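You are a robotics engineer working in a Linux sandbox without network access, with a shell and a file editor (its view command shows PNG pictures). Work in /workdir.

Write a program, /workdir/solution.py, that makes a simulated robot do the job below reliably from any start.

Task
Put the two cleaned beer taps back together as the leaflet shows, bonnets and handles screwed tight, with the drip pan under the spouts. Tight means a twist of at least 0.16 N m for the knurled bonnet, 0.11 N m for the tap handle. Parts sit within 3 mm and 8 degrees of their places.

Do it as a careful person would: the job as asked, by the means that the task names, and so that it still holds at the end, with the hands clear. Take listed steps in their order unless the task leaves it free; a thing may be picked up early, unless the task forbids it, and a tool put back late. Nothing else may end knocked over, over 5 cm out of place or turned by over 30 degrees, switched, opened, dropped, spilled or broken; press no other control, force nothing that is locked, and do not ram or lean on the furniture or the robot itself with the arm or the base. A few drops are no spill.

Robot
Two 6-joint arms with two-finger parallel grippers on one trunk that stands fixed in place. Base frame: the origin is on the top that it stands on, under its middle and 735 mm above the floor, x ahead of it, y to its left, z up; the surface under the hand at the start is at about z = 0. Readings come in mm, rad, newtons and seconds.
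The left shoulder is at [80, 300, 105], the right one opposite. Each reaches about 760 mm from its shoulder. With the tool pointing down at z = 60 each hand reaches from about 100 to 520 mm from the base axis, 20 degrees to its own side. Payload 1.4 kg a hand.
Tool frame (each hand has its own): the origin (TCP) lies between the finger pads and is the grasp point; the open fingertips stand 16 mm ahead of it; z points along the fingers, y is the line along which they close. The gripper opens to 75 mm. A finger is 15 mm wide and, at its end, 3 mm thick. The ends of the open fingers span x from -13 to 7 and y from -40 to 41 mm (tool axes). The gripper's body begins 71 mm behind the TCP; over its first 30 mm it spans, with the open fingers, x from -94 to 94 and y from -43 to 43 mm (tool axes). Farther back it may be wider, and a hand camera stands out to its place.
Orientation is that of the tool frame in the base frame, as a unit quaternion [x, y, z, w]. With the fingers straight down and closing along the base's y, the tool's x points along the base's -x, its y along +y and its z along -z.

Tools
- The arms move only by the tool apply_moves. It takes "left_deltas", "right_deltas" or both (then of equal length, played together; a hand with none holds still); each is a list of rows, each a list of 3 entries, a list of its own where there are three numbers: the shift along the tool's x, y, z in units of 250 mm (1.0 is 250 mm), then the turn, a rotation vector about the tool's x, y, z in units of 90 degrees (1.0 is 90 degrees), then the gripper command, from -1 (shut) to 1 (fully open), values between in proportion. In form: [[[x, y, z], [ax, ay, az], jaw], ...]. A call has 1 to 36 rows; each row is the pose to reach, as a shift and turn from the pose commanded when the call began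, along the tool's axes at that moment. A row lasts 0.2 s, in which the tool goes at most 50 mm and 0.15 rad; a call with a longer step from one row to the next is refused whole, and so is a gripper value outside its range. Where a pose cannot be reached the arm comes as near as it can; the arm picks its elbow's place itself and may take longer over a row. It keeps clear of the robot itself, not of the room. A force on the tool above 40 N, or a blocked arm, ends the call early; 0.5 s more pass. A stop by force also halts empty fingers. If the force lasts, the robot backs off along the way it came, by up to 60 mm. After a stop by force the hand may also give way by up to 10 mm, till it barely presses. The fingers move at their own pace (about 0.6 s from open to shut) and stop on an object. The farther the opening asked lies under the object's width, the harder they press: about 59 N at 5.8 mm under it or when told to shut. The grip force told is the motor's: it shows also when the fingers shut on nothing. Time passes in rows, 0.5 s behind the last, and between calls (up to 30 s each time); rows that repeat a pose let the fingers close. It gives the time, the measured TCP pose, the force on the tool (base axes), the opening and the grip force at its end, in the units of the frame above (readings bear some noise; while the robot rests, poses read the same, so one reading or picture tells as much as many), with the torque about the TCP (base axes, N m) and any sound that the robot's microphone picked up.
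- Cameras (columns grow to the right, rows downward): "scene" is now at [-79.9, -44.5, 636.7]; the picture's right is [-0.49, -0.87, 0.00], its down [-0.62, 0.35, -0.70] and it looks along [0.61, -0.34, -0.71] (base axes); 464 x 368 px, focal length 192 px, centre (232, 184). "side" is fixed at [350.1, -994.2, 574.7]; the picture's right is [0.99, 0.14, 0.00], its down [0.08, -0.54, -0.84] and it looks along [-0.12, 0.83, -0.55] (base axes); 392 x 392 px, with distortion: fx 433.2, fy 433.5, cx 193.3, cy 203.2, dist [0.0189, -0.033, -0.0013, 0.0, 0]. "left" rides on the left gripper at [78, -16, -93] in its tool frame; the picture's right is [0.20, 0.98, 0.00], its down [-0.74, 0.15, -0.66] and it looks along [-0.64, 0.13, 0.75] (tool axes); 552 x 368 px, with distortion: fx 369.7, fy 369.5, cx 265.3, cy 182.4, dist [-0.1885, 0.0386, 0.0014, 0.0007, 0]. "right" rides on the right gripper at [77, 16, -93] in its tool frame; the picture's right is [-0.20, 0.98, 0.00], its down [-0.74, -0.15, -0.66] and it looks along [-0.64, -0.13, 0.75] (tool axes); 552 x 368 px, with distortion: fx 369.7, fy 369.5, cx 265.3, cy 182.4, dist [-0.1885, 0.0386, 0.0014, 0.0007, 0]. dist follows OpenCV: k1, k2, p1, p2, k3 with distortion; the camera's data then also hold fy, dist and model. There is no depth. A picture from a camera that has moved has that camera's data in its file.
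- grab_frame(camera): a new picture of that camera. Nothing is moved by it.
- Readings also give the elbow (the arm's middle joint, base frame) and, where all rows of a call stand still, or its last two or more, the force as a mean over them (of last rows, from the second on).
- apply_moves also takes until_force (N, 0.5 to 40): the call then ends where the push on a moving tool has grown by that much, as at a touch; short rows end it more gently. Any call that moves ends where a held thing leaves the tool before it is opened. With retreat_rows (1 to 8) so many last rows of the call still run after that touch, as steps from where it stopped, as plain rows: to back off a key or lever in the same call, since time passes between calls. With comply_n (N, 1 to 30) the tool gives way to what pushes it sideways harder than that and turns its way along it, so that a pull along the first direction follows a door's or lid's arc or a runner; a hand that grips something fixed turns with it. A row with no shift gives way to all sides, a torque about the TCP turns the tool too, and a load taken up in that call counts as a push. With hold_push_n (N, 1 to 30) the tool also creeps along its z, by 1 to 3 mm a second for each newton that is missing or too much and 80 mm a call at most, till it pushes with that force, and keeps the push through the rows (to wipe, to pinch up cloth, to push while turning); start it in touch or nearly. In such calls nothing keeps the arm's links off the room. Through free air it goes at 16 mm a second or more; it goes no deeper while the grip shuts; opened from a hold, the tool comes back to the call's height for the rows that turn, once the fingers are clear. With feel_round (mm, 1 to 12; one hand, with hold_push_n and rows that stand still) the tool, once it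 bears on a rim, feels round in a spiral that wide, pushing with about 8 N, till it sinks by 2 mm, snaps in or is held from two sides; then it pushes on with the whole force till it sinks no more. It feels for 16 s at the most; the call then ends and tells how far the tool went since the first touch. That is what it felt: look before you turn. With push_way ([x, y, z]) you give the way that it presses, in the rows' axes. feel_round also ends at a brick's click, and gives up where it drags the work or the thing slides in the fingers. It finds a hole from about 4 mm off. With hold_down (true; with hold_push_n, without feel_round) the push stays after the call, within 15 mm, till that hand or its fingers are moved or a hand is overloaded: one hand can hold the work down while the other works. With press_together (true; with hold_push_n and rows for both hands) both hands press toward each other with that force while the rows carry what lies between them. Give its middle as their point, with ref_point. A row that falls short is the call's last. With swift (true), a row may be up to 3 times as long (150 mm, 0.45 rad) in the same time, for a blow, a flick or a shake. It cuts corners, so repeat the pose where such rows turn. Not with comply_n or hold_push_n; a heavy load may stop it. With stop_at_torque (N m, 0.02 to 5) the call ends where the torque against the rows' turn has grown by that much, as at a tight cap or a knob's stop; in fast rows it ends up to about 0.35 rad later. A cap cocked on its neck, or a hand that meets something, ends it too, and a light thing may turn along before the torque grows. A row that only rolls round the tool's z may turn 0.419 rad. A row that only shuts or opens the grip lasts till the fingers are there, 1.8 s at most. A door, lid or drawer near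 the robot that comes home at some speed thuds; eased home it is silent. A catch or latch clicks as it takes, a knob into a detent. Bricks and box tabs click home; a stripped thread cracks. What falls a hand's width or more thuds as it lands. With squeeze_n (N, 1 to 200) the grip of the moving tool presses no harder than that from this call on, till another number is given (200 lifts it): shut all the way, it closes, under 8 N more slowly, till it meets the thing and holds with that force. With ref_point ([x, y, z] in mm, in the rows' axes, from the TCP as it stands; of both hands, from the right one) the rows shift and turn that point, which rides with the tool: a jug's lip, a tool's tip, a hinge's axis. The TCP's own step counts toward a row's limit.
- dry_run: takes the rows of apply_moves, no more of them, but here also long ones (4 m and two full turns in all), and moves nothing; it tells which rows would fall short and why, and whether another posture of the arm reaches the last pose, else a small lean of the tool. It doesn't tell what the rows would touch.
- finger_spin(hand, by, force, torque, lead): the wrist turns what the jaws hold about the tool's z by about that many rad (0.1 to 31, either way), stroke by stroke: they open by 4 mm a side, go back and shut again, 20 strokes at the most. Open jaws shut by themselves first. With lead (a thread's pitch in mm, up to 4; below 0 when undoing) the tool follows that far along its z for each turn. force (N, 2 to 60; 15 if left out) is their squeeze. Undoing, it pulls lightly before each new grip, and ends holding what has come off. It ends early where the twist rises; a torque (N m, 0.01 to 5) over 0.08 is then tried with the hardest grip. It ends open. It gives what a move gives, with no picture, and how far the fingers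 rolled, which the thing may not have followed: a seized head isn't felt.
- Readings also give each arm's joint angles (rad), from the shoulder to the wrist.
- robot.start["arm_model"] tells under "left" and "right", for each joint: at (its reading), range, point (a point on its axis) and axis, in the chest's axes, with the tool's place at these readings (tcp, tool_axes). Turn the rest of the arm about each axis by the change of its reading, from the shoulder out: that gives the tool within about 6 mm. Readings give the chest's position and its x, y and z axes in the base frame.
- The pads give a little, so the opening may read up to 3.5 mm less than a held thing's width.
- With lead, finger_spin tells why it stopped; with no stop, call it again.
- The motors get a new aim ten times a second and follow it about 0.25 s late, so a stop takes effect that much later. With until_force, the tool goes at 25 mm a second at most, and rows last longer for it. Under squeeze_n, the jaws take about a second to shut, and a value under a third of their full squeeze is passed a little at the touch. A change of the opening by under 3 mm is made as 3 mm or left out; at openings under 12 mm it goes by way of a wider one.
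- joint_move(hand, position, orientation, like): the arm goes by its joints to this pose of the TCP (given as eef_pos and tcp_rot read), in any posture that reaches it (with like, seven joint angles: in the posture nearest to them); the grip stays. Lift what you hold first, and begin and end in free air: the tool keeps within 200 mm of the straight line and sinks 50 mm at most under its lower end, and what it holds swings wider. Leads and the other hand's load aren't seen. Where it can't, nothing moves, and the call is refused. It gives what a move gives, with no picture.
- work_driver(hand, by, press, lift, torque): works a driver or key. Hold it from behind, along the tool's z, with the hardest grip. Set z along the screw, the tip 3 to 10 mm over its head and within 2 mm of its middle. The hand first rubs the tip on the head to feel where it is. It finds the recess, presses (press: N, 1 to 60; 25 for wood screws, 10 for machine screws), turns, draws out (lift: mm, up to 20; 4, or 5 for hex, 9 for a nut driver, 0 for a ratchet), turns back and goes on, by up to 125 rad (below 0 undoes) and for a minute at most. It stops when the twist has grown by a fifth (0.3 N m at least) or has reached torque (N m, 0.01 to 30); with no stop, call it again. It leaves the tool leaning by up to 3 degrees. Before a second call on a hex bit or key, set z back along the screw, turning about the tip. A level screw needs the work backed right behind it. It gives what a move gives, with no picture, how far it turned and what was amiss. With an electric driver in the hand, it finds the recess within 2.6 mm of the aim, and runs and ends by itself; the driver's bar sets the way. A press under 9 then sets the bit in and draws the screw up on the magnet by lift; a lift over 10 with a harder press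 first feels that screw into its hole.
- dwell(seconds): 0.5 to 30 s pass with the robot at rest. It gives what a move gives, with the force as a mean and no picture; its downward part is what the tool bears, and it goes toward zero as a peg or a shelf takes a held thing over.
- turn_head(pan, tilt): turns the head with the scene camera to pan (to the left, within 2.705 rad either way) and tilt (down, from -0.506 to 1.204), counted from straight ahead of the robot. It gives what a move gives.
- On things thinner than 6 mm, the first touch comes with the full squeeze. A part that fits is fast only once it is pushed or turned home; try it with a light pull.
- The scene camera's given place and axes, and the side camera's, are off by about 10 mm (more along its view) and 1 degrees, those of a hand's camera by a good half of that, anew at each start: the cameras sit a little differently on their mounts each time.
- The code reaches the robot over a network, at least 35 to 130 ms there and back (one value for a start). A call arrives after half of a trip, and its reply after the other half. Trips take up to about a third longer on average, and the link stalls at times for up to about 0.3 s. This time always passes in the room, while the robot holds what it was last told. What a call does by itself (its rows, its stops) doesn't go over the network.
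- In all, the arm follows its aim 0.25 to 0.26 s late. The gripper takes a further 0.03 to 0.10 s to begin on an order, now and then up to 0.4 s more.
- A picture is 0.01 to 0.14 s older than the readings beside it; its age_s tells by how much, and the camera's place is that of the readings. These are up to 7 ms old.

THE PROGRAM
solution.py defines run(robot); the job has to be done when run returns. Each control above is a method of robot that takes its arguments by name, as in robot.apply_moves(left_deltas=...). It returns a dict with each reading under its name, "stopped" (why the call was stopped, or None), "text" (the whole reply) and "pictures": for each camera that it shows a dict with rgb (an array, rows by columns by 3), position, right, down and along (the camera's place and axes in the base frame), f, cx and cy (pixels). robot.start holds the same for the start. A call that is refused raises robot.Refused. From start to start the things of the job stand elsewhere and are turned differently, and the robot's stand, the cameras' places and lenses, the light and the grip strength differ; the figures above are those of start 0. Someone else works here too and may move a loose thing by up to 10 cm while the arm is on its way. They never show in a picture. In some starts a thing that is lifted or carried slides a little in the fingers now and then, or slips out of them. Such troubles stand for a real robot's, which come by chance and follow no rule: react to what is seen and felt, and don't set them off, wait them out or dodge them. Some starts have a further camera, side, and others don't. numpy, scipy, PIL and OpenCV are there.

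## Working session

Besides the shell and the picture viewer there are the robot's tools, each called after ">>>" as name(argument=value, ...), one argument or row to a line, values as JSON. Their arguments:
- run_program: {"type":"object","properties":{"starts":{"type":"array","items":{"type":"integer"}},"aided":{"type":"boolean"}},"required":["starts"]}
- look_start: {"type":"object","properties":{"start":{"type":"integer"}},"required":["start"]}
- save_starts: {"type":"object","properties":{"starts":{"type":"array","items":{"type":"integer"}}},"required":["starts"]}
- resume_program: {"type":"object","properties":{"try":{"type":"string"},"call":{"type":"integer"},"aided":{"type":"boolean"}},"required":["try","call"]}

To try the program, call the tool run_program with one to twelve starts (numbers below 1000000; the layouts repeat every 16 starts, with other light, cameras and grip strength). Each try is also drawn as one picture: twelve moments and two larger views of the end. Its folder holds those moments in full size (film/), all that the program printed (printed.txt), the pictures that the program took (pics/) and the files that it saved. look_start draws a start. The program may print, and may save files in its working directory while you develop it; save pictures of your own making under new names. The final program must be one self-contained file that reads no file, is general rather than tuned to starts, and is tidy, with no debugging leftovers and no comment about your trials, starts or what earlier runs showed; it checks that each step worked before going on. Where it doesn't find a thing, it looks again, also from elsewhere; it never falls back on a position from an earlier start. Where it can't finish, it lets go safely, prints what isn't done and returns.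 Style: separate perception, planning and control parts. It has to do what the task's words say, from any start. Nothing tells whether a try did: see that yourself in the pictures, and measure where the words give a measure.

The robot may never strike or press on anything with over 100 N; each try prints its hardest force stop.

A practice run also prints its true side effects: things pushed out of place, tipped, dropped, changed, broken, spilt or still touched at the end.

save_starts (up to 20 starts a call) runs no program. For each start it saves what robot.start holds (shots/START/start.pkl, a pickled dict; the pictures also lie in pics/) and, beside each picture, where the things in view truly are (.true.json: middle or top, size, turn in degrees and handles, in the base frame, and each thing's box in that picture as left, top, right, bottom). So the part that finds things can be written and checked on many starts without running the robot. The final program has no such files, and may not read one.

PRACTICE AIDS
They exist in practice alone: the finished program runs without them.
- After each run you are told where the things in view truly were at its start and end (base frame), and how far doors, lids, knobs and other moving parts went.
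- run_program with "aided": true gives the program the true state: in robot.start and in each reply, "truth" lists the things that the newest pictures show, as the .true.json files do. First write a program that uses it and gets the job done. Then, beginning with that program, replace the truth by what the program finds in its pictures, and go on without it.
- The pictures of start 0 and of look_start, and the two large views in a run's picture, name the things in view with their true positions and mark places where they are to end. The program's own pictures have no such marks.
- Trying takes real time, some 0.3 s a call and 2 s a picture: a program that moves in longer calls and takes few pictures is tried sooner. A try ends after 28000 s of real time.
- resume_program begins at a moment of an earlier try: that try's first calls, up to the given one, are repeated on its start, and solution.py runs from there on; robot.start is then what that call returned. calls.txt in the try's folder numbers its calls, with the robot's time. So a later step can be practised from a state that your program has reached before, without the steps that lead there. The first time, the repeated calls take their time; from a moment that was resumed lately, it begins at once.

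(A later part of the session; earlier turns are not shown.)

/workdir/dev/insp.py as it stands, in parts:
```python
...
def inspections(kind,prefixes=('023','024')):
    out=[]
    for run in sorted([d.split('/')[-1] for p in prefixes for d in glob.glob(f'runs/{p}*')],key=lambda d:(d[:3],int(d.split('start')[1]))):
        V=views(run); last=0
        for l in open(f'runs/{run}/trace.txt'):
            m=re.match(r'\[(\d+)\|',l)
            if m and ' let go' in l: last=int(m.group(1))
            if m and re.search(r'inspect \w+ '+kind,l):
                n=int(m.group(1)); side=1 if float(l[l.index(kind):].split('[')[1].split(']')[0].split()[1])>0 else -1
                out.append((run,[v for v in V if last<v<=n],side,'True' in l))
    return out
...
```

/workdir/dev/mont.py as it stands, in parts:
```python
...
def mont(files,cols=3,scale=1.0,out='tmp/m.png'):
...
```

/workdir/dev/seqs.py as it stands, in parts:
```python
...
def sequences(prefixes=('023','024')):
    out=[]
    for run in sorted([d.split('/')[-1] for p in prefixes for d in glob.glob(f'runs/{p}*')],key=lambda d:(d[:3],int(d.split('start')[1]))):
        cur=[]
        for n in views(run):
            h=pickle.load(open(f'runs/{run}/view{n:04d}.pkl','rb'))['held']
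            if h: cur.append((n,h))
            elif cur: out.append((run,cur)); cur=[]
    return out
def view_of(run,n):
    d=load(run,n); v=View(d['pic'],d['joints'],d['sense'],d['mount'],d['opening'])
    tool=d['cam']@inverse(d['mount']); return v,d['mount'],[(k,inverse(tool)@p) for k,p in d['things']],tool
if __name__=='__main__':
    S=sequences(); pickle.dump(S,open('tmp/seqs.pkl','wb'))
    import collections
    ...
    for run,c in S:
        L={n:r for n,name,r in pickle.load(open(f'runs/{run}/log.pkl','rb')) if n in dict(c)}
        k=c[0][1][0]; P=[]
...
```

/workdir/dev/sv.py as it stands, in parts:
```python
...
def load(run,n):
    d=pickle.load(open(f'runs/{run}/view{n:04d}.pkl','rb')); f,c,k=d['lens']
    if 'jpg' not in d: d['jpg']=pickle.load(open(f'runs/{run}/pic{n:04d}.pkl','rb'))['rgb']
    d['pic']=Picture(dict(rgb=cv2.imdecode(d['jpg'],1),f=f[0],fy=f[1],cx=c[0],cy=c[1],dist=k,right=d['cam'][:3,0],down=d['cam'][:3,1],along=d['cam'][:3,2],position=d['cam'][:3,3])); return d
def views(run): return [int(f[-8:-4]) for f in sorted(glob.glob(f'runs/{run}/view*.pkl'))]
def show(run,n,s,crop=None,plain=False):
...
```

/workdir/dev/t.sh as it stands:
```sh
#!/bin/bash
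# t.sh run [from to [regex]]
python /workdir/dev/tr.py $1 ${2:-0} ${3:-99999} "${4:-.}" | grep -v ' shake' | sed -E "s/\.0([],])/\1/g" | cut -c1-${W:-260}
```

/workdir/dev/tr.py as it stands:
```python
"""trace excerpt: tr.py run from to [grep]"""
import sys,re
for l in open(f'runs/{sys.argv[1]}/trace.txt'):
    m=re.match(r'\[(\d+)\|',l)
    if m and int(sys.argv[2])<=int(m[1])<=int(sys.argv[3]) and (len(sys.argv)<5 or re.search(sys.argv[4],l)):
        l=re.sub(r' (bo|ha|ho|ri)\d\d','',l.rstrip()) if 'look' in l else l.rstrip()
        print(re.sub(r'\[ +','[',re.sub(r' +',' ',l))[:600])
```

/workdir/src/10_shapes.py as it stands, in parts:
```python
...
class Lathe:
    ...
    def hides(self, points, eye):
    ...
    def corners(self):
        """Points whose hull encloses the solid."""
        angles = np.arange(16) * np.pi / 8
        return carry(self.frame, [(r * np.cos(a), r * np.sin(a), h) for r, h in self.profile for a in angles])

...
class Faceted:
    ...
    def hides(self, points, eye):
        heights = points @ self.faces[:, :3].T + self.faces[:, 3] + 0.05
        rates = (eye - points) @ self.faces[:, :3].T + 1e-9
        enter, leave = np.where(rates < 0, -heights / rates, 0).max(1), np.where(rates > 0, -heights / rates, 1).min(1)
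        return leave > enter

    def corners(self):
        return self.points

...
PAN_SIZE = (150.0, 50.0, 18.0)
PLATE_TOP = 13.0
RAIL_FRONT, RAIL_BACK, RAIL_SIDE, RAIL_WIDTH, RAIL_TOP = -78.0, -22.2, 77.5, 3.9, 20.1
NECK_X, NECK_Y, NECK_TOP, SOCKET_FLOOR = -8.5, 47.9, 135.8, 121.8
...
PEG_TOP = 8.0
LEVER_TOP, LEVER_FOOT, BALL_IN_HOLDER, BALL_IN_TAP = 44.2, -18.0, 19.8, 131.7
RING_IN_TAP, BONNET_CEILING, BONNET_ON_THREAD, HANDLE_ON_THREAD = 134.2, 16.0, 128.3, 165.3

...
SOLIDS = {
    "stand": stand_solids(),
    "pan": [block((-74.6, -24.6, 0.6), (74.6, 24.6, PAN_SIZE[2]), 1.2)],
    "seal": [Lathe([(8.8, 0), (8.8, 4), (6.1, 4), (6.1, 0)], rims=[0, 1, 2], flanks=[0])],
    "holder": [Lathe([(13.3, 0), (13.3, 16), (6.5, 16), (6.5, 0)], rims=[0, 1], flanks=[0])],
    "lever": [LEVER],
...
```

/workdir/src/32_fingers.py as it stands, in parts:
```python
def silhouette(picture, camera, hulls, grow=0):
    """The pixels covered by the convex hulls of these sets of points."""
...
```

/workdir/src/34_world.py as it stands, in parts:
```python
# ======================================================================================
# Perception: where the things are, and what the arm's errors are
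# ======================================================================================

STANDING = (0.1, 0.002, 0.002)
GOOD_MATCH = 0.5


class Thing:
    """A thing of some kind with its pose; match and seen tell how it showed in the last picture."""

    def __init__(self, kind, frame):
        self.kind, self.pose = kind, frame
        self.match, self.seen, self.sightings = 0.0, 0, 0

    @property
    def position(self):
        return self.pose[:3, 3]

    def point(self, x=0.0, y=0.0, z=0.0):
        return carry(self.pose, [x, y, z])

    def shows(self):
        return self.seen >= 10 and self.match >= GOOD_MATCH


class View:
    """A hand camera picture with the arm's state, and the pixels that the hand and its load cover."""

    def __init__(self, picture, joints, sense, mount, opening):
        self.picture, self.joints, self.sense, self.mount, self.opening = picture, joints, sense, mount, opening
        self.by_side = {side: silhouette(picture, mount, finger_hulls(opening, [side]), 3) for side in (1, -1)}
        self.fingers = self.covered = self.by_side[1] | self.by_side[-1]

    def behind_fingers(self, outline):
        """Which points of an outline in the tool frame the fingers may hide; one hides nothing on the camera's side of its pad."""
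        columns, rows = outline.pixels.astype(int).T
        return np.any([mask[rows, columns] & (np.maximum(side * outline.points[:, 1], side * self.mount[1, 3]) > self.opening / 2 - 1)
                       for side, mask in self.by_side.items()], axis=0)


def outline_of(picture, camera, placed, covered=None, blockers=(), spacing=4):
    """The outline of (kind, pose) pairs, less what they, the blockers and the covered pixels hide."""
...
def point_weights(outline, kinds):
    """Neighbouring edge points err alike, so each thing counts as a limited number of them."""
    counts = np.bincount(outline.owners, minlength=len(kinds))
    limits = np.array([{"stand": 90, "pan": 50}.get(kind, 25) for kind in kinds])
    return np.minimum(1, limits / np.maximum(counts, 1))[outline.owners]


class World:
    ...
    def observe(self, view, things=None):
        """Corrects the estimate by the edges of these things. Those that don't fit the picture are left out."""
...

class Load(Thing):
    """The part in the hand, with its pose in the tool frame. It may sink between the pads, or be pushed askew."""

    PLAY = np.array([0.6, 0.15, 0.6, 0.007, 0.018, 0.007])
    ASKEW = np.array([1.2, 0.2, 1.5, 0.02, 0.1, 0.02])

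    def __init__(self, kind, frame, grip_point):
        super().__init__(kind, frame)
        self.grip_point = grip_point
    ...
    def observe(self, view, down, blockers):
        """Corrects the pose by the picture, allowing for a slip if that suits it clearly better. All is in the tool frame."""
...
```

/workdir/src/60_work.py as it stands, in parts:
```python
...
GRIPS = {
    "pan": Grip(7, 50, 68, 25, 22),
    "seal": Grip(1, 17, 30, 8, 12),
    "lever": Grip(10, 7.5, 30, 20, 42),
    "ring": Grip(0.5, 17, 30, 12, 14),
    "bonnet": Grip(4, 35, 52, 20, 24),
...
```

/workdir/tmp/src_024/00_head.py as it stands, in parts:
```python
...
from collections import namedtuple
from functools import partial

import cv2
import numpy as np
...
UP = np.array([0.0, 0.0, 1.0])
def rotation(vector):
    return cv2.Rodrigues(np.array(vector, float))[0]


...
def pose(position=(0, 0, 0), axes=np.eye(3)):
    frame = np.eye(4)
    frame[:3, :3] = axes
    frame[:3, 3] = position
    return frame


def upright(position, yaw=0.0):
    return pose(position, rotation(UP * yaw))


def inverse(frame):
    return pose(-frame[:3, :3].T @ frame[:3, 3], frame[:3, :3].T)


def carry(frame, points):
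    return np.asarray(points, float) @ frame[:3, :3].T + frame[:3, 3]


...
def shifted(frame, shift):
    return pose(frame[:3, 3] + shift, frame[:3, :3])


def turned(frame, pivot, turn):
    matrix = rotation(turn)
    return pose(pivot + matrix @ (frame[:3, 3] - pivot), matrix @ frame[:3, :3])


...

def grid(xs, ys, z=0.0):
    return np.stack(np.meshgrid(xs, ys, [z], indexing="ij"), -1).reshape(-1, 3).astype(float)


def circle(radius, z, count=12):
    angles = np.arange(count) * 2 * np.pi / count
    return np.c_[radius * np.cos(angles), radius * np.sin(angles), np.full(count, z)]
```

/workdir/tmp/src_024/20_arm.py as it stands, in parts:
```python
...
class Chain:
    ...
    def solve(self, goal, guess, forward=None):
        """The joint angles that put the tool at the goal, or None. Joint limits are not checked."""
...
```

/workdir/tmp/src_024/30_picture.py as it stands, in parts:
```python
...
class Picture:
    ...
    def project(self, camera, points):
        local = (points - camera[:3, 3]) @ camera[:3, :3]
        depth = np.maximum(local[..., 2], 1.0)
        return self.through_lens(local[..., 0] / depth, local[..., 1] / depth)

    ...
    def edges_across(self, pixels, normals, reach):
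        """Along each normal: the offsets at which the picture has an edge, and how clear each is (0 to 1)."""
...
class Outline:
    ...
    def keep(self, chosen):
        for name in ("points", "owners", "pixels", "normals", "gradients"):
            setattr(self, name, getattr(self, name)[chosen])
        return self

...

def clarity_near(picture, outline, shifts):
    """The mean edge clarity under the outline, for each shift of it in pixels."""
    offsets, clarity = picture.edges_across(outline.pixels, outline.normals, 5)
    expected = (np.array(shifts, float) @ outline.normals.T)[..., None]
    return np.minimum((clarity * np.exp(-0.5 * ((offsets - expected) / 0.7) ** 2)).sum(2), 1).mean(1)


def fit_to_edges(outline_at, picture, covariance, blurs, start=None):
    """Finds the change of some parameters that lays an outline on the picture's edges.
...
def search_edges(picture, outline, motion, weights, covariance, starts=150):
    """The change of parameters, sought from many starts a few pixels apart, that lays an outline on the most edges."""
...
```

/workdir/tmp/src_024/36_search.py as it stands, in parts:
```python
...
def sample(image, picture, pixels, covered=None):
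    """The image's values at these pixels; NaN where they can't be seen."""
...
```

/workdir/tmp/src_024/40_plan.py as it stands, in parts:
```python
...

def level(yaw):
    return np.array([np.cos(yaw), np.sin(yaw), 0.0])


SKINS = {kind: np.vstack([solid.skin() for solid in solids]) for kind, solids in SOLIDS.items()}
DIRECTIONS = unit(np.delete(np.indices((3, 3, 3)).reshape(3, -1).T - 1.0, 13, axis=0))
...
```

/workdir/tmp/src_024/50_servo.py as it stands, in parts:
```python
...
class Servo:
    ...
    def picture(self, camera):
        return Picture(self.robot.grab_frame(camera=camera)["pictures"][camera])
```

View /workdir/tmp/m.png

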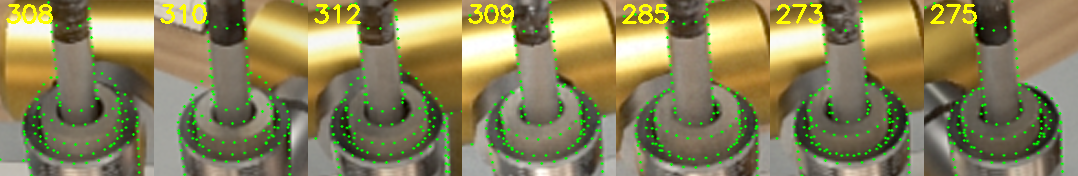

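```bash
cd /workdir && export PYTHONPATH=$PYTHONPATH:dev && W=190 dev/t.sh 024_start13 405 432 | sed -E 's/corr \[[^]]*\]//'; python - <<'EOF'
from insp import *
ims=[]
for n in [v for v in views('024_start13') if 408<=v<=421]:
    d=load('024_start13',n); st=[p for k,p in d['things'] if k=='stand'][0]; u=d['pic'].size-1-d['pic'].project(d['cam'],carry(st,[NECK_X,-NECK_Y,168])); ims.append(show('024_start13',n,2.4,[u[0]-40,u[1]-45,u[0]+40,u[1]+45]))
    print(n,[(carry(inverse(st)@p,UP*LEVER_TOP).round(1)) for k,p in d['things'] if k=='lever'][:1])
mont(ims[:6],6,1)
EOF
```

```text
[405|728] look [355.1 -305.3 234.8]  st83 le76 held [14.6 -0. 52. ] [-19.3 -0.3 -54. ] 0.8 117
[407|733] trim 2 [0.14, 0.12, 0.01]
[408|733] look [355.6 -305.4 234.2]  st83 le72 held [14.6 -0. 52.1] [-19.4 -0.3 -53.9] 0.8 117
[413|748] trim 5 [-1.19, -0.15, 0.21]
[414|748] look [357. -305.3 234. ]  st84 le77 held [14.5 -0.1 52.2] [-19.4 -0.2 -53.9] 0.81 117
[416|753] trim 2 [0.11, 0.16, -0.21]
[417|753] look [356.3 -305.1 234.3]  st83 le71 held [14.4 -0.1 52.3] [-19.4 -0.2 -53.9] 0.81 117
[418|756] dip 7.039122431987607 at [-7.9 -48.8 174.6] F [-5.6 -0.7 -2.3]
[419|760] glide err [-1.4 -0.2 -9. -1.1 32.3 3.6] F [2.2 -1.2 4.7]
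[420|760] look [358.9 -304.3 228.6]  st84 le78 held [16.2 -0.5 51.7] [-21.1 0.2 -53.3] 0.8 117
[421|762] slide err [-0.1 0.1 0.6 0.1 6. -0.3] F [-6. -0.4 -8.5]
[421|762] TROUBLE the handle did not go over the stem <- main run carry_out carry_out put_handle
[423|767] look [419.2 -452.6 72.2]  held [16.3 -0.4 51.3] [-20.8 0.1 -53.4] 0.81 117
[426|777] trim 1 [-0.4, -0.42, -1.43]
[427|778] dip 4.462204823627921 at [62.5 -201. 15.5] F [-0.7 0.5 2.1]
[428|778] look [427.2 -455.7 69.4]  held [16.2 -0.4 51.2] [-20.7 0.1 -53.4] 0.81 117
[429|783] dip 16.636023700143905 at [63.6 -201.2 11.6] F [-7.3 2.1 2.3]
[430|785] grip (46,) 46.3 0.1
[430|785] let go []
[431|788] slide err [0. 0. 6.6 -5.5 -11.2 0.2] F [-3.3 0.5 -4.6]
[432|789] grip (62.3,) 62.3 0.0
408 [array([ -8.1, -48.9, 176.9])]
414 [array([ -8.1, -48.9, 176.9])]
417 [array([ -8.1, -48.9, 176.9])]
420 [array([ -8.3, -48.6, 176.9])]
```

View /workdir/tmp/m.png

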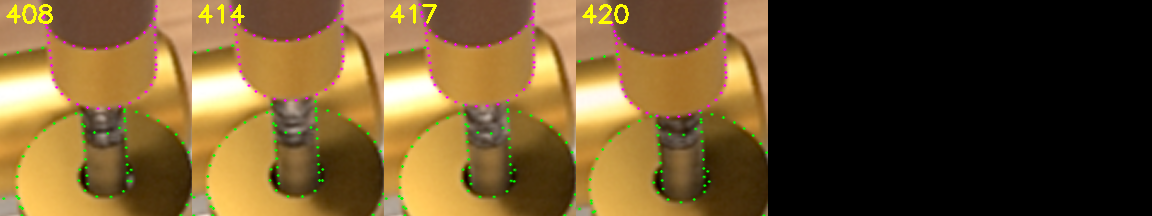

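```bash
cd /workdir && export PYTHONPATH=$PYTHONPATH:dev && python dev/tr.py 024_start13 421 431 . | cut -c1-200 | grep -E 'shake|dip'; python - <<'EOF'
import pickle,numpy as np
for n,name,r in pickle.load(open('/workdir/runs/024_start13/log.pkl','rb')):
    if 422<=n<=431 and name!='grab_frame': print(n,name,r['right_eef_pos'],np.round(r['right_joint angles'],3).tolist(),r['right_ft_force'],[(t['centre'],t['tilt']) for t in r.get('truth',[]) if t['name'].endswith('handle') and t['centre'][1]<-400])
EOF
grep -h " dip " runs/024*/trace.txt | awk '$3>8' | sed -E 's/\.[0-9]{6,}//' | awk '{printf "%s%s", $0, (NR%2?"    ":"\n")}' | grep -v ' 1[0-9][0-9]\.[0-9]*\].* 1[0-9][0-9]\.[0-9]*\]' | head -12; grep -h "at \[.* [0-9]\{1,2\}\.[0-9]*\] F" runs/024*/trace.txt | sed -E 's/\.[0-9]{6,}//' | head -30
```

```text
[424|771] shake [-1.5 -13.3 -8.4 -1.4 -1.2 -1. ] sag [0. -11.3 -6.4 0. 0. 0. ]
[425|774] shake [-0.2 6. 1.8 -2.4 2.4 -1.2] sag [0. -7.3 -6.4 -0.4 0.4 0. ]
[426|777] shake [-0. 3.3 0. -0. 2.1 -0. ] sag [0. -6. -6.4 -0.4 0.5 0. ]
[427|778] dip 4.462204823627921 at [62.5 -201. 15.5] F [-0.7 0.5 2.1]
[429|783] dip 16.636023700143905 at [63.6 -201.2 11.6] F [-7.3 2.1 2.3]
422 apply_moves [429.2, -459.6, 83.5] [-0.393, 0.323, 0.0, 1.614, 0.824, 1.609, -0.003] [0.3, 0.7, 2.5] [([435.0, -459.0, 70.0], 1)]
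424 apply_moves [434.8, -460.3, 73.0] [-0.389, 0.323, 0.0, 1.667, 0.742, 1.609, 0.005] [3.1, -0.6, -0.3] [([440.0, -461.0, 59.0], 1)]
425 apply_moves [437.7, -461.4, 83.6] [-0.389, 0.304, 0.0, 1.655, 0.744, 1.609, 0.005] [3.5, -0.4, -0.1] [([443.0, -462.0, 69.0], 2)]
426 apply_moves [437.7, -461.3, 82.3] [-0.389, 0.307, 0.0, 1.656, 0.744, 1.607, 0.005] [-0.7, 0.3, -0.6] [([443.0, -462.0, 68.0], 2)]
427 apply_moves [437.4, -461.6, 81.7] [-0.391, 0.307, 0.0, 1.656, 0.742, 1.607, 0.005] [-0.7, 0.5, 2.1] [([443.0, -462.0, 68.0], 2)]
429 apply_moves [439.3, -461.8, 77.3] [-0.389, 0.323, 0.0, 1.651, 0.738, 1.607, 0.005] [-7.3, 2.1, 2.3] [([444.0, -462.0, 64.0], 1)]
430 apply_moves [439.5, -462.0, 78.2] [-0.389, 0.321, 0.0, 1.651, 0.74, 1.606, 0.005] [0.3, -0.2, 1.0] [([488.0, -481.0, 20.0], 87)]
431 apply_moves [438.9, -460.7, 126.0] [-0.387, 0.319, 0.0, 1.461, 0.946, 1.607, 0.007] [-3.3, 0.5, -4.6] [([488.0, -481.0, 20.0], 87)]
[170|298] dip 17 at [ -24.9 -159.9   19.4] F [-3.3  0.2 -0.5]    [197|350] dip 13 at [ -9.1 -48.1 128.4] F [-3.8  0.3 -2.1]
[383|708] dip 15 at [ -8.   47.9 128.8] F [-5.2 -2.7 -1.3]    [162|268] dip 17 at [ -26.1 -160.2   20.9] F [-3.   0.7  0.3]
[383|689] dip 13 at [ -8.4  47.8 128.6] F [-5.9 -0.6 -1.5]    [429|783] dip 16 at [  63.6 -201.2   11.6] F [-7.3  2.1  2.3]
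[169|289] dip 18 at [ -26.6 -160.5   20.9] F [-4.5  2.1 -0.7]    [195|337] dip 12 at [-10.2 -48.2 128.9] F [-3.5  1.2 -2.7]
[205|358] dip 11 at [ -8.9 -47.6 120.6] F [-3.2  1.7 -1.1]    [237|416] dip 13 at [ -9.2  48.  129. ] F [-3.6 -0.7 -0.7]
[165|281] dip 16 at [ -24.5 -160.3   20.3] F [-2.1  0.9  1. ]    [201|346] dip 16 at [ -25.7 -159.9   19.8] F [-2.8  0.7  0.7]
[288|514] dip 9 at [ -8.1  47.6 118.5] F [-4.2 -0.9 -1.9]    [172|303] dip 18 at [ -26.2 -159.6   20.5] F [-4.1  1.5 -0.5]
[241|430] dip 13 at [-10.2  47.4 129. ] F [-0.3 -0.2  1.4]    [257|465] dip 10 at [ -7.8  47.8 118.2] F [-3.4  0.1  0. ]
[166|286] dip 19 at [ -26.3 -160.2   19.7] F [-3.1  1.5  1.5]    [188|323] dip 13 at [-10.2 -47.9 127.1] F [-3.3  0.6 -1.5]
[158|264] dip 16 at [ -22.  -154.6   20.2] F [-4.   2.2  0.2]    [183|310] dip 13 at [ -9.7 -47.7 127.4] F [-3.3  1.1 -1.3]
[274|510] dip 9 at [ -9.   48.2 122.3] F [-6.7 -3.2 -0.5]    [298|567] dip 8 at [ -8.3  47.4 117. ] F [-2.4 -1.4 -2.3]
[186|326] dip 16 at [ -25.3 -159.7   21.2] F [-2.5  0.4  0.7]    [214|381] dip 13 at [ -8.7 -47.5 130. ] F [-2.5 -0.3  0.6]
[165|286] dip 2 at [ -23.  -162.    19.4] F [-3.6  1.3 -0.3]
[170|298] dip 17 at [ -24.9 -159.9   19.4] F [-3.3  0.2 -0.5]
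[157|257] dip 2 at [ -21.8 -161.3   20.1] F [-1.5  1.  -0.2]
[162|268] dip 17 at [ -26.1 -160.2   20.9] F [-3.   0.7  0.3]
[427|778] dip 4 at [  62.5 -201.    15.5] F [-0.7  0.5  2.1]
[429|783] dip 16 at [  63.6 -201.2   11.6] F [-7.3  2.1  2.3]
[165|280] dip 4 at [ -23.4 -161.1   19.3] F [-3.9  1.7 -0.7]
[169|289] dip 18 at [ -26.6 -160.5   20.9] F [-4.5  2.1 -0.7]
[163|276] dip 2 at [ -22.9 -161.2   18.3] F [-3.5  2.4 -0.1]
[165|281] dip 16 at [ -24.5 -160.3   20.3] F [-2.1  0.9  1. ]
[196|336] dip 2 at [ -22.1 -161.8   17.9] F [-2.9  2.3 -0.2]
[201|346] dip 16 at [ -25.7 -159.9   19.8] F [-2.8  0.7  0.7]
[170|297] dip 1 at [ -23.1 -161.1   19.4] F [-4.   2.6 -1.8]
[172|303] dip 18 at [ -26.2 -159.6   20.5] F [-4.1  1.5 -0.5]
[164|280] dip 2 at [ -21.7 -161.1   20.6] F [-2.   1.1  1. ]
[166|286] dip 19 at [ -26.3 -160.2   19.7] F [-3.1  1.5  1.5]
[154|256] dip 2 at [ -19.  -155.3   18.6] F [-3.7  1.7  0. ]
[158|264] dip 16 at [ -22.  -154.6   20.2] F [-4.   2.2  0.2]
[181|316] dip 3 at [ -23.3 -161.3   19.6] F [-3.   1.2  0. ]
[186|326] dip 16 at [ -25.3 -159.7   21.2] F [-2.5  0.4  0.7]
[184|341] dip 2 at [ -22.2 -161.7   19.7] F [-3.8  0.9  0.2]
[161|277] dip 2 at [ -22.9 -161.3   20.3] F [-1.7  1.6  0.6]
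[163|283] dip 18 at [ -26.1 -160.1   20.8] F [-3.3  0.8 -0.1]
```

```bash
cd /workdir && export PYTHONPATH=$PYTHONPATH:dev && grep -hE "shove|DONE pan|let go \[\('pan" runs/024*/trace.txt | sed -E "s/\[\('pan', //; s/, \[[0-9]+, [0-9]+\]\)\]//; s/shove \[[^]]*\] \[([^]]*)\] pan/shove to \1 est/; s/ +/ /g" | awk '/let go/{printf "\n"} {sub(/^\[[0-9]+\|[0-9]+\] /,""); printf "%s | ", $0}' | cut -c1-420; echo; W=150 dev/t.sh 024_start17 58 100 'look|shove' | sed -E 's/corr \[[^]]*\]//'
```

```text
let go [309.0, -259.0, 32.0], 90.0, 0, [23.0, 41.0])] | shove to -76.4 0. 21. est [-70.2 1.2 12.9] [89.8 -1.2 0.5] 0.83 [309.0, -259.0, 32.0], 90.0, 0, [23.0, 41.0])] | shove to -76.4 0. 21. est [-50.5 0.7 12.8] [90.4 0.6 0.1] 0.8 [330.0, -259.0, 32.0], 90.0, 0, [23.0, 41.0])] | DONE pan pan [-49.7 0.6 12.8] [90.3 0.6 0.1] 0.79 [330.0, -259.0, 32.0], 90.0, 0, [23.0, 41.0])] | 
let go [309.0, -259.0, 32.0], 90.0, 0, [23.0, 41.0])] | shove to -76.4 0. 21. est [-70.2 -0.6 11.8] [89.1 -0.2 0.8] 0.8 [309.0, -259.0, 32.0], 90.0, 0, [23.0, 41.0])] | DONE pan pan [-50.1 0.7 12.8] [90.2 0.6 -0. ] 0.8 [330.0, -260.0, 32.0], 90.0, 0, [23.0, 41.0])] | 
let go [305.0, -257.0, 36.0], 91.0, 3, [23.0, 49.0])] | shove to -76.4 0. 21. est [-72.3 0.1 13.7] [90.4 -0.8 -1.5] 0.78 [305.0, -257.0, 36.0], 91.0, 3, [23.0, 49.0])] | DONE pan pan [-48.8 0.9 12.8] [90.2 1. -0.1] 0.78 [332.0, -259.0, 32.0], 90.0, 0, [23.0, 41.0])] | 
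let go [308.0, -256.0, 36.0], 91.0, 3, [23.0, 49.0])] | shove to -76.4 0. 21. est [-68.5 0. 13.4] [91.4 -0.5 -3.5] 0.82 [308.0, -256.0, 36.0], 91.0, 3, [23.0, 49.0])] | shove to -55.3 81.5 27. est [-47.3 2.2 13.9] [89.9 -0.3 -1.4] 0.78 [330.0, -257.0, 36.0], 92.0, 3, [23.0, 49.0])] | DONE pan pan [-49.1 0. 12.9] [90.9 -0.3 -0.2] 0.73 [330.0, -260.0, 32.0], 92.0, 0, [23.0, 41.0])] | 
let go [307.0, -257.0, 36.0], 91.0, 3, [23.0, 49.0])] | shove to -76.4 0. 21. est [-69.5 0.1 13.5] [90.6 -0.6 -2.1] 0.79 [307.0, -257.0, 36.0], 91.0, 3, [23.0, 49.0])] | DONE pan pan [-48.3 1.3 12.9] [90. 0.8 0. ] 0.79 [332.0, -259.0, 32.0], 90.0, 0, [23.0, 41.0])] | 
let go [309.0, -255.0, 36.0], 91.0, 3, [23.0, 49.0])] | shove to -73.5 -81.5 27. est [-65.5 -2.5 10.9] [89.8 -3.7 -1.3] 0.73 [309.0, -255.0, 36.0], 91.0, 3, [23.0, 49.0])] | shove to -76.4 0. 21. est [-69.2 1. 14.8] [89.1 -0.9 -0.5] 0.8 [309.0, -255.0, 36.0], 91.0, 3, [23.0, 49.0])] | DONE pan pan [-44.2 0.2 12.2] [89.7 -3. -0.6] 0.79 [330.0, -257.0, 36.0], 91.0, 3, [23.0, 49.0])] | 
let go [309.0, -259.0, 32.0], 90.0, 0, [23.0, 41.0])] | shove to -79.3 81.5 27. est [-71.3 2.3 14.7] [90. -1.5 -0.1] 0.83 [309.0, -259.0, 32.0], 90.0, 0, [23.0, 41.0])] | shove to -76.4 0. 21. est [-70. -0.6 13.4] [90.2 -1.7 -0.2] 0.84 [309.0, -261.0, 32.0], 90.0, 0, [23.0, 41.0])] | DONE pan pan [-49.1 -0.5 12.9] [90.3 0.4 0.1] 0.79 [331.0, -261.0, 32.0], 90.0, 0, [23.0, 41.0])] | 
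let go [306.0, -266.0, 32.0], 90.0, 0, [23.0, 41.0])] | shove to -76.4 0. 21. est [-71. 0.4 12.3] [89.8 -0. 0.7] 0.83 [306.0, -266.0, 32.0], 90.0, 0, [23.0, 41.0])] | DONE pan pan [-49.2 -0.4 12.8] [90.2 0.6 0. ] 0.77 [328.0, -266.0, 32.0], 90.0, 0, [23.0, 41.0])] | 
let go [308.0, -253.0, 36.0], 91.0, 3, [23.0, 49.0])] | shove to -77.8 81.5 27. est [-69.8 3.7 14.4] [90.8 -0.3 -2.4] 0.8 [308.0, -253.0, 36.0], 91.0, 3, [23.0, 49.0])] | shove to -76.4 0. 21. est [-71.8 -0.7 12.5] [91.7 0.5 0.1] 0.83 [308.0, -261.0, 32.0], 92.0, 0, [23.0, 41.0])] | DONE pan pan [-49.5 -1.4 12.8] [90.4 0.9 0.1] 0.79 [331.0, -261.0, 32.0], 90.0, 0, [23.0, 41.0])] | 
let go [307.0, -259.0, 32.0], 90.0, 0, [23.0, 41.0])] | shove to -79.7 81.5 27. est [-71.7 1.7 12.2] [89. -0.6 1.1] 0.76 [307.0, -259.0, 32.0], 90.0, 0, [23.0, 41.0])] | shove to -76.4 0. 21. est [-72.2 -1.4 12.9] [89.5 -0.6 0.3] 0.83 [307.0, -262.0, 32.0], 90.0, 0, [23.0, 41.0])] | DONE pan pan [-49.8 -1.4 12.9] [90.1 0.6 0.1] 0.8 [330.0, -262.0, 32.0], 90.0, 0, [23.0, 41.0])] | 
let go [306.0, -257.0, 36.0], 91.0, 3, [23.0, 49.0])] | shove to -76.4 0. 21. est [-71.4 -0.3 13.2] [90.4 -1. -2.3] 0.8 [306.0, -257.0, 36.0], 91.0, 3, [23.0, 49.0])] | DONE pan pan [-48.6 1.1 12.8] [90.4 0.5 0. ] 0.81 [332.0, -259.0, 32.0], 90.0, 0, [23.0, 41.0])] | 
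let go [308.0, -259.0, 32.0], 90.0, 0, [23.0, 41.0])] | shove to -76.4 0. 21. est [-71.1 1.2 13.3] [90.2 -1.8 -0. ] 0.84 [308.0, -259.0, 32.0], 90.0, 0, [23.0, 41.0])] | DONE pan pan [-49.8 0.3 12.8] [90.1 0.7 0. ] 0.82 [330.0, -260.0, 32.0], 90.0, 0, [23.0, 41.0])] | 

[61|98] look [256.8 -277.7 99.2]  st72 pa79
[63|99] look [259.2 -238.4 97.2]  st74 pa73
[63|99] shove [-73.5 -91. 27. ] [-73.5 -81.5 27. ] pan [-65.5 -2.5 10.9] [89.8 -3.7 -1.3] 0.73 [('pan', [309, -255, 36], 91, 3, [23, 49])]
[65|104] look [279.3 -347.7 70.4]  st73 pa57
[72|123] look [258.1 -278.5 99.4]  st76 pa83
[74|124] look [259.6 -237.6 99.2]  st74 pa80
[74|124] shove [-104.8 0. 21. ] [-76.4 0. 21. ] pan [-69.2 1. 14.8] [89.1 -0.9 -0.5] 0.8 [('pan', [309, -255, 36], 91, 3, [23, 49])]
[76|130] look [247.7 -257.7 65. ]  st74 pa83
[85|156] look [258.7 -277.6 99.8]  st75
[87|158] look [258.8 -237.8 99.7]  st74
[89|162] look [269.5 -415. 80.7]  st76 se84
[91|163] look [268.7 -415. 37. ]  st79 se82 pa48
[93|166] look [273.5 -416.7 24.4]  st79 se82
[96|171] look [273.9 -417. 24.2]  st80 held [-0.1 -0. 16.2] [-3.7 0. -57.2] 0.81 74
[98|173] look [272.8 -416.1 43.3]  st77 pa48 held [-0.1 -0. 16.2] [-3.6 0. -57.2] 0.82 73
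[100|176] look [332.1 -303.4 176.5]  st78 pa58 held [-0.1 0. 16.2] [-3.8 0.1 -57.2] 0.79 74
```

```bash
cd /workdir && export PYTHONPATH=$PYTHONPATH:dev && cat > dev/pan1.py <<'EOF'
from seqs import *
def fitxy(a,b):
    a,b=np.array(a),np.array(b); A,B=a-a.mean(0),b-b.mean(0); t=np.arctan2((A[:,0]*B[:,1]-A[:,1]*B[:,0]).sum(),(A[:,:2]*B[:,:2]).sum()); R=rotation(UP*t); return pose(np.r_[(b.mean(0)-R@a.mean(0))[:2],-9],R)
for run,c in pickle.load(open('tmp/seqs.pkl','rb')):
    k=c[0][1][0]
    if k!=sys.argv[1]: continue
    V=views(run); d=load(run,V[V.index(c[0][0])-1]); v,mount,bl,tool=view_of(run,c[0][0])
    part=min([p for kk,p in d['things'] if kk==k],key=lambda p:np.linalg.norm(p[:3,3]-tool[:3,3])); f=inverse(tool)@part; gp=carry(f,UP*(GRIPS[k].height+4))
    h=Load(k,shifted(f,[0,-gp[1],0]),gp*[1,0,1]); s=f'{run[4:]:8} pre {h.position.round(1)} old {c[0][1][1][:3,3].round(1)}..{c[-1][1][1][:3,3].round(1)} new'
    for n,_ in c:
        v,mount,bl,tool=view_of(run,n); h.observe(v,-tool[2,:3],bl); s+=f' {h.position[0]:.1f}/{h.position[2]:.1f}/{np.degrees(h.pose[0,2]):.0f}'
    print(s)
EOF
python dev/pan1.py pan
```

```text
start0   pre [ 0.1  0.  22.3] old [-1.3  0.1 24.1]..[-1.   0.1 23.7] new -0.2/21.7/0 -0.2/21.7/0 0.2/21.7/1 0.5/21.8/0 0.9/21.8/1
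start1   pre [ 0.2  0.  22.2] old [ 0.1 -0.1 22.5]..[-0.2 -0.1 22.9] new -0.2/21.5/-0 0.0/21.4/-0 0.1/21.4/0 0.2/21.3/0 0.3/21.3/0
start2   pre [ 0.5 -0.  23.5] old [ 0.2 -0.  24. ]..[ 0.2 -0.1 24.1] new 0.2/22.8/-1 0.1/22.7/-0 0.5/22.8/-1 0.8/22.8/-1 1.1/22.8/-0
start3   pre [ 0.3 -0.1 22.8] old [-1.6 -0.1 25. ]..[-1.2 -0.2 24.9] new 1.8/21.7/-1 2.4/21.6/-1 2.2/20.8/1 2.0/20.8/1 1.9/20.7/1
start4   pre [-0.5 -0.  21.7] old [-1.6 -0.1 23. ]..[-2.3  0.  23.8] new 0.6/21.3/-1 1.1/21.2/-1 1.7/21.2/-1 2.3/21.1/-0 2.7/21.1/-0
start6   pre [-1.   0.  23.3] old [-2.2  0.  24.8]..[-2.  -0.1 24.6] new -1.1/22.6/-0 -1.1/22.6/-0 -1.0/22.4/0 -1.0/22.3/0 -0.8/22.3/0
start3   pre [ 1. -0. 24.] old [ 0.8 -0.  23.7]..[ 0.7 -0.1 23.4] new 0.6/23.7/0 0.6/23.6/0 1.1/23.7/-0 1.3/23.7/-0 1.5/23.7/-0
start4   pre [-0.3  0.1 21.7] old [ 5.5  0.5 20.3]..[ 6.   1.1 17.6] new -0.2/21.5/1 -0.0/21.4/1 0.1/21.4/1 0.1/21.4/1 -0.3/21.6/5
start7   pre [-0.1  0.  21.8] old [-0.1  0.1 21.3]..[ 2.  -0.  21.2] new -0.0/21.4/1 0.0/21.4/1 0.2/21.4/1 0.2/21.4/1 0.2/21.5/1
start8   pre [ 0.1 -0.1 22.8] old [ 4.2  0.6 20.5]..[ 3.7  0.4 22.6] new -0.1/22.6/0 -0.1/22.5/1 0.1/22.7/0 0.4/22.7/0 -0.1/22.9/4
start9   pre [-0.3  0.  22.8] old [-0.7  0.  22.5]..[ 0.9 -0.1 22.6] new -0.8/22.6/0 -0.9/22.6/0 -0.5/22.7/0 -0.4/22.8/0 -0.3/22.8/0
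start11  pre [-0.1 -0.  22.8] old [-0.3 -0.  22.3]..[ 0.7 -0.1 22.5] new -0.5/22.4/0 -0.5/22.4/0 -0.1/22.5/0 0.2/22.5/0 0.3/22.6/0
start13  pre [ 0.8  0.  22.4] old [ 0.4  0.  22.1]..[ 1.6 -0.  22.2] new 0.4/22.2/0 0.4/22.2/0 0.7/22.3/0 1.0/22.3/0 1.3/22.3/0
start14  pre [-0.   0.1 22.6] old [ 4.   0.8 20.1]..[ 7.1  0.8 19.8] new -0.6/22.4/0 -0.5/22.4/0
start14  pre [-0.3 -0.  22.9] old [ 3.2  0.7 20.4]..[ 4.6  0.9 20.4] new -0.3/22.9/-0 -0.1/22.8/0 0.0/22.7/0 -0.0/22.7/1 -1.2/22.9/5
start15  pre [-0.2 -0.  22.9] old [ 4.1  0.7 20.1]..[ 6.5  0.9 19.9] new -0.7/22.5/1 -0.8/22.5/0 -0.5/22.4/0 -0.2/22.5/0 0.6/20.9/2
start16  pre [ 0.2  0.  23.8] old [ 4.5  1.  21. ]..[ 6.   0.9 21.3] new -0.2/23.5/0 -0.1/23.5/0 0.2/23.6/0 0.3/23.6/-0 0.2/23.7/4
start17  pre [-0.1 -0.  22.8] old [ 4.3  0.6 20. ]..[ 5.4  0.8 20.1] new -0.4/22.2/0 -0.4/22.2/0 -0.0/22.3/0 0.2/22.3/0 -0.2/22.5/4
start18  pre [ 0.5 -0.  23.8] old [ 0.  -0.2 24.2]..[ 1.2 -0.4 29.3] new 0.2/24.3/0 0.1/24.3/0 0.4/29.3/1 0.6/29.4/1 0.7/29.3/1
```

```bash
cd /workdir && export PYTHONPATH=$PYTHONPATH:dev && python - <<'EOF'
def edit(p,*pairs):
    s=open(p).read()
    for a,b in pairs:
        assert s.count(a)==1,(p,a,s.count(a)); s=s.replace(a,b)
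    open(p,'w').write(s)
p='src/34_world.py'; s=open(p).read()
s=s[:s.index('class Load(Thing):')].rstrip()+'\n\n\n'
open(p,'w').write(s)
open('src/35_judge.py','w').write('''# ======================================================================================
# Perception: the part in the hand, and how parts sit
# ======================================================================================

Fit = namedtuple("Fit", "score match seen pose covariance")


def fit_shape(picture, outline_for, frame, pivot, covariance, search=True):
    """The pose near a frame at which outline_for(pose) suits the picture best. The covariance is of a twist about the pivot."""
    def moved(change):
        return shifted(turned(frame, pivot, change[3:]), change[:3])

    def outline_at(change):
        outline = outline_for(moved(change))
        return outline, outline.motion(pivot + change[:3]), point_weights(outline, ["part"])

    start = np.zeros(6)
    outline, motion, weights = outline_at(start)
    if search and len(outline) >= 10:
        start = search_edges(picture, outline, motion, weights, covariance)
    change, left, _, trust = fit_to_edges(outline_at, picture, covariance, (1.5, 0.8), start)
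    outline = outline_for(moved(change))
    if min(len(outline), len(trust)) < 10:
        return Fit(0.0, 0.0, 0, frame, covariance)
    return Fit(clarity_near(picture, outline, 0) - 0.012 * change @ np.linalg.solve(covariance, change), trust.mean(), len(trust), moved(change), left)


class Load(Thing):
    """The part in the hand, with its pose in the tool frame. It may sink between the pads, or be pushed askew."""

    PLAY = np.diag([0.6, 0.15, 0.6, 0.007, 0.018, 0.007]) ** 2
    ASKEW = np.diag([1.2, 0.2, 1.5, 0.02, 0.1, 0.02]) ** 2

    def __init__(self, kind, frame, grip_point):
        super().__init__(kind, frame)
        self.grip_point, self.covariance = grip_point, self.PLAY

    def hulls(self):
        return [carry(self.pose, solid.corners()) for solid in SOLIDS[self.kind]]

    def observe(self, view, down, blockers):
        """Corrects the pose by the picture, allowing for a slip if that suits it clearly better. All is in the tool frame."""
        def outline_for(frame):
            outline = outline_of(view.picture, view.mount, [(self.kind, frame)], None, blockers, 3)
            return outline.keep(~view.behind_fingers(outline))

        def fit_after(sink, doubt, search=True):
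            fit = fit_shape(view.picture, outline_for, shifted(self.pose, sink * down[:3]), self.grip_point, self.covariance + doubt, search)
            return fit._replace(score=fit.score - (sink / 36) ** 2)

        down = np.r_[down * [1, 0, 1], 0, 0, 0]
        steady = fit_after(0, self.PLAY / 16, False)
        slips = [fit_after(sink, self.PLAY * sink / 2 + 2 * np.outer(down, down)) for sink in (2, 5, 8, 11)] + [fit_after(0, self.ASKEW)]
        slipped = max(slips, key=lambda fit: fit.score)
        self.fits = [steady, slipped]
        fit = slipped if slipped.score > 1.2 * steady.score + 0.03 else steady
        self.match, self.seen = fit.match, fit.seen
        if self.shows():
            self.pose, self.covariance = fit.pose, fit.covariance
        view.covered = view.fingers | silhouette(view.picture, view.mount, self.hulls(), 3)


def tongue_scores(view, lever, yaws):
    """How well the picture shows the tongue of the held lever at each of these turns about its stem."""
    outlines = [outline_of(view.picture, view.mount, [("tongue", lever.pose @ upright(0, yaw))], view.fingers, [("lever", lever.pose)], 2) for yaw in yaws]
    return np.array([clarity_near(view.picture, outline, 1.5) for outline in outlines])


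def pan_on_stand(sights, x):
    """How the pan lies on the stand near this x: flat, or with one end on a rail. Sights are views with the camera in the stand's frame."""
    roll = np.arctan2(RAIL_TOP - PLATE_TOP, PAN_SIZE[0])
    guesses = [(0, y, 1.5) for y in (-2, 2)] + [(side, side * y, 2.0) for side in (1, -1) for y in (5, 10)]
    results = []
    for (side, y, play), shift in product(guesses, (-4, 0, 4)):
        frame = pose((x + shift, y, PLATE_TOP + abs(side) * PAN_SIZE[0] / 2 * roll), rotation([side * roll, 0, 0])) @ upright(0, np.pi / 2)
        fit, scores = Fit(0, 0, 0, frame, np.diag([2.0, play, 0.3, 0.003, 0.005, 0.03]) ** 2), []
        for view, camera in sights:
            def outline_for(frame):
                return outline_of(view.picture, camera, [("pan", frame)], view.covered, [("stand", np.eye(4))])

            fit = fit_shape(view.picture, outline_for, fit.pose, fit.pose[:3, 3], fit.covariance + np.diag([0.3] * 3 + [0.002] * 3) ** 2)
            scores.append(fit.score)
        results.append(fit._replace(score=np.mean(scores)))
    return max(results, key=lambda fit: fit.score)


def seal_in_socket(view, camera, side):
    """Tells whether a tap's seal shows "seated" or "askew", else None. The camera is given in the stand's frame."""
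    def clarity(frame):
        return clarity_near(view.picture, outline_of(view.picture, camera, [("seal", frame)], view.covered, [("stand", np.eye(4))], 2), 1)

    floor = np.array([NECK_X, side * NECK_Y, SOCKET_FLOOR])
    tilted = [pose(floor + UP * (8.8 * np.sin(tilt) + 1.2) + level(way), rotation(-tilt * level(way + np.pi / 2))) @ pose((0, 0, -2))
              for tilt, way in product((0.45, 0.55, 0.65), np.arange(16) * np.pi / 8)]
    if max(map(clarity, tilted)) > max(0.48, clarity(pose(floor))):
        return "askew"
    face = floor + circle(7.4, 4, 36)
    face = face[~np.any([solid.hides(face, camera[:3, 3]) for solid in SOLIDS["stand"]], axis=0)]
    logs = np.log(view.picture.sharp + 6)
    red = sample(logs[..., 0] - logs[..., 1], view.picture, view.picture.project(camera, face), view.covered) > 0.5
    return "seated" if red.sum() > max(4, len(red) / 2) else None


''')
edit('src/00_head.py',("from functools import partial\n","from functools import partial\nfrom itertools import product\n"),
 ('def grid(xs','def level(yaw):\n    return np.array([np.cos(yaw), np.sin(yaw), 0.0])\n\n\ndef grid(xs'))
edit('src/40_plan.py',('def level(yaw):\n    return np.array([np.cos(yaw), np.sin(yaw), 0.0])\n\n\n',''))
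edit('src/30_picture.py',('''def clarity_near(picture, outline, shifts):
    """The mean edge clarity under the outline, for each shift of it in pixels."""
    offsets, clarity = picture.edges_across(outline.pixels, outline.normals, 5)
    expected = (np.array(shifts, float) @ outline.normals.T)[..., None]
    return np.minimum((clarity * np.exp(-0.5 * ((offsets - expected) / 0.7) ** 2)).sum(2), 1).mean(1)
''','''def clarity_near(picture, outline, play):
    """The mean edge clarity under the outline, at best if it may shift by this many pixels."""
    if len(outline) < 5:
        return 0.0
    steps = np.arange(-play, play + 0.1, 0.5)
    offsets, clarity = picture.edges_across(outline.pixels, outline.normals, 5)
    expected = (grid(steps, steps)[:, :2] @ outline.normals.T)[..., None]
    return np.minimum((clarity * np.exp(-0.5 * ((offsets - expected) / 0.7) ** 2)).sum(2), 1).mean(1).max()
'''))
edit('src/10_shapes.py',("44.2, -18.0, 19.8, 131.7","44.2, -18.0, 19.8, 129.9"),("HANDLE_ON_THREAD = 134.2,","HANDLE_ON_THREAD = 133.9,"))
EOF
cat > dev/pan2.py <<'EOF'
from seqs import *
import re
for run in sorted([d.split('/')[-1] for p in sys.argv[1:] for d in glob.glob(f'runs/{p}*')],key=lambda d:(d[:3],int(d.split('start')[1]))):
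    V=views(run); L={n:r for n,name,r in pickle.load(open(f'runs/{run}/log.pkl','rb'))}; out=[]; x=-70
    stand=[t['centre'] for r in L.values() for t in r.get('truth',[]) if 'stand' in t['name']][0]
    for l in open(f'runs/{run}/trace.txt'):
        if ' shove ' in l or 'DONE pan' in l:
            n=int(l[1:l.index('|')]); S=[]
            for m in [v for v in V if v<=n][-2:]:
                v,mount,bl,tool=view_of(run,m); S.append((v,inverse([p for k,p in bl if k=='stand'][0])@mount))
            t0=time.time(); f=pan_on_stand(S,x); t=[t for t in L[m]['truth'] if 'pan' in t['name']][0]
            out.append(f"{f.pose[:3,3].round(1)} {np.degrees(f.pose[1,2]):.1f} s{f.score:.2f} m{f.match:.2f} true {t['centre'][0]-stand[0]:.0f},{t['centre'][1]-stand[1]:.0f},{t['tilt']}")
            if 'shove' in l and '21. ]' in l: x=-49
    print(run[4:],' | '.join(out),f'{time.time()-t0:.1f}s')
EOF
OMP_NUM_THREADS=1 python dev/pan2.py 024
```

```text
start3 [-71.3   0.4  12.7] 0.0 s0.74 m0.83 true -71,0,0 | [-49.1  -0.5  12.8] 0.0 s0.66 m0.76 true -49,0,0 0.4s
start4 [-71.6   8.2  16.5] -2.7 s0.71 m0.83 true -72,7,3 | [-71.7  -0.8  12.6] 0.0 s0.71 m0.83 true -72,-1,0 | [-49.2  -1.5  12.8] 0.0 s0.62 m0.78 true -49,-1,0 0.4s
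start7 [-72.6   1.6  12.7] 0.0 s0.75 m0.84 true -73,1,0 | [-72.5  -1.4  12.8] 0.0 s0.75 m0.84 true -73,-2,0 | [-49.6  -1.4  12.9] 0.0 s0.72 m0.80 true -50,-2,0 0.3s
start8 [-74.1   3.8  16.6] -2.7 s0.74 m0.83 true -74,3,3 | [-48.5   1.   12.8] 0.0 s0.70 m0.80 true -48,1,0 0.4s
start9 [-71.7   1.3  12.7] 0.0 s0.73 m0.84 true -72,2,0 | [-49.7   0.3  12.8] 0.0 s0.68 m0.81 true -50,1,0 0.4s
start11 [-70.7   1.1  12.7] 0.0 s0.75 m0.84 true -71,1,0 | [-50.3   0.7  12.8] 0.0 s0.69 m0.80 true -50,1,0 | [-49.5   0.6  12.8] 0.0 s0.67 m0.79 true -50,1,0 0.4s
start13 [-71.    1.7  12.7] 0.0 s0.75 m0.84 true -71,1,0 | [-49.9   0.7  12.8] 0.0 s0.69 m0.80 true -50,0,0 0.4s
start14 [-75.    3.9  16.5] -2.7 s0.74 m0.83 true -75,3,3 | [-48.4   0.9  12.7] 0.0 s0.64 m0.77 true -48,1,0 0.4s
start15 [-71.2   5.2  16.5] -2.7 s0.74 m0.83 true -72,4,3 | [-50.    3.4  16.5] -2.7 s0.74 m0.83 true -50,3,3 | [-50.2   0.1  12.8] 0.0 s0.67 m0.81 true -50,0,0 0.4s
start16 [-72.4   4.   16.6] -2.7 s0.74 m0.84 true -73,3,3 | [-48.    1.3  12.9] 0.0 s0.67 m0.79 true -48,1,0 0.3s
start17 [-71.    6.2  16.6] -2.7 s0.73 m0.84 true -71,5,3 | [-71.1   6.1  16.6] -2.7 s0.74 m0.84 true -71,5,3 | [-49.3   3.5  16.6] -2.7 s0.76 m0.83 true -50,3,3 0.3s
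start18 [-70.7   1.4  12.8] 0.0 s0.74 m0.83 true -71,1,0 | [-70.5  -0.5  12.8] 0.0 s0.73 m0.83 true -71,-1,0 | [-49.   -0.6  12.9] 0.0 s0.68 m0.79 true -49,-1,0 0.3s
```

```bash
cd /workdir && python - <<'EOF'
import json,glob
d=json.load(open(sorted(glob.glob('shots/0/pics/*scene*.true.json'))[0]))
print(type(d), [k for k in d] if isinstance(d,dict) else '')
for t in (d if isinstance(d,list) else d.get('things',[])):
    if 'pan' in t['name'] or 'stand' in t['name'] or 'place' in str(t): print(t)
EOF
ls start0 start0/pics
```

```text
<class 'dict'> ['time_s', 'things']
{'name': 'drip pan', 'centre': [350.0, -570.0, 18.0], 'size': [150.0, 50.0, 18.0], 'yaw': 0.0, 'tilt': 0, 'foot_top_z': [9.0, 27.0], 'box': [276, 167, 303, 193]}
{'name': 'tap stand', 'centre': [377.0, -266.0, 77.0], 'size': [210.0, 170.0, 136.0], 'yaw': -90.0, 'tilt': 0, 'foot_top_z': [9.0, 145.0], 'box': [196, 165, 261, 227]}
start0:
pics

start0/pics:
000_left.json
000_left.png
000_right.json
000_right.png
000_scene.json
000_scene.png
000_side.json
000_side.png
```

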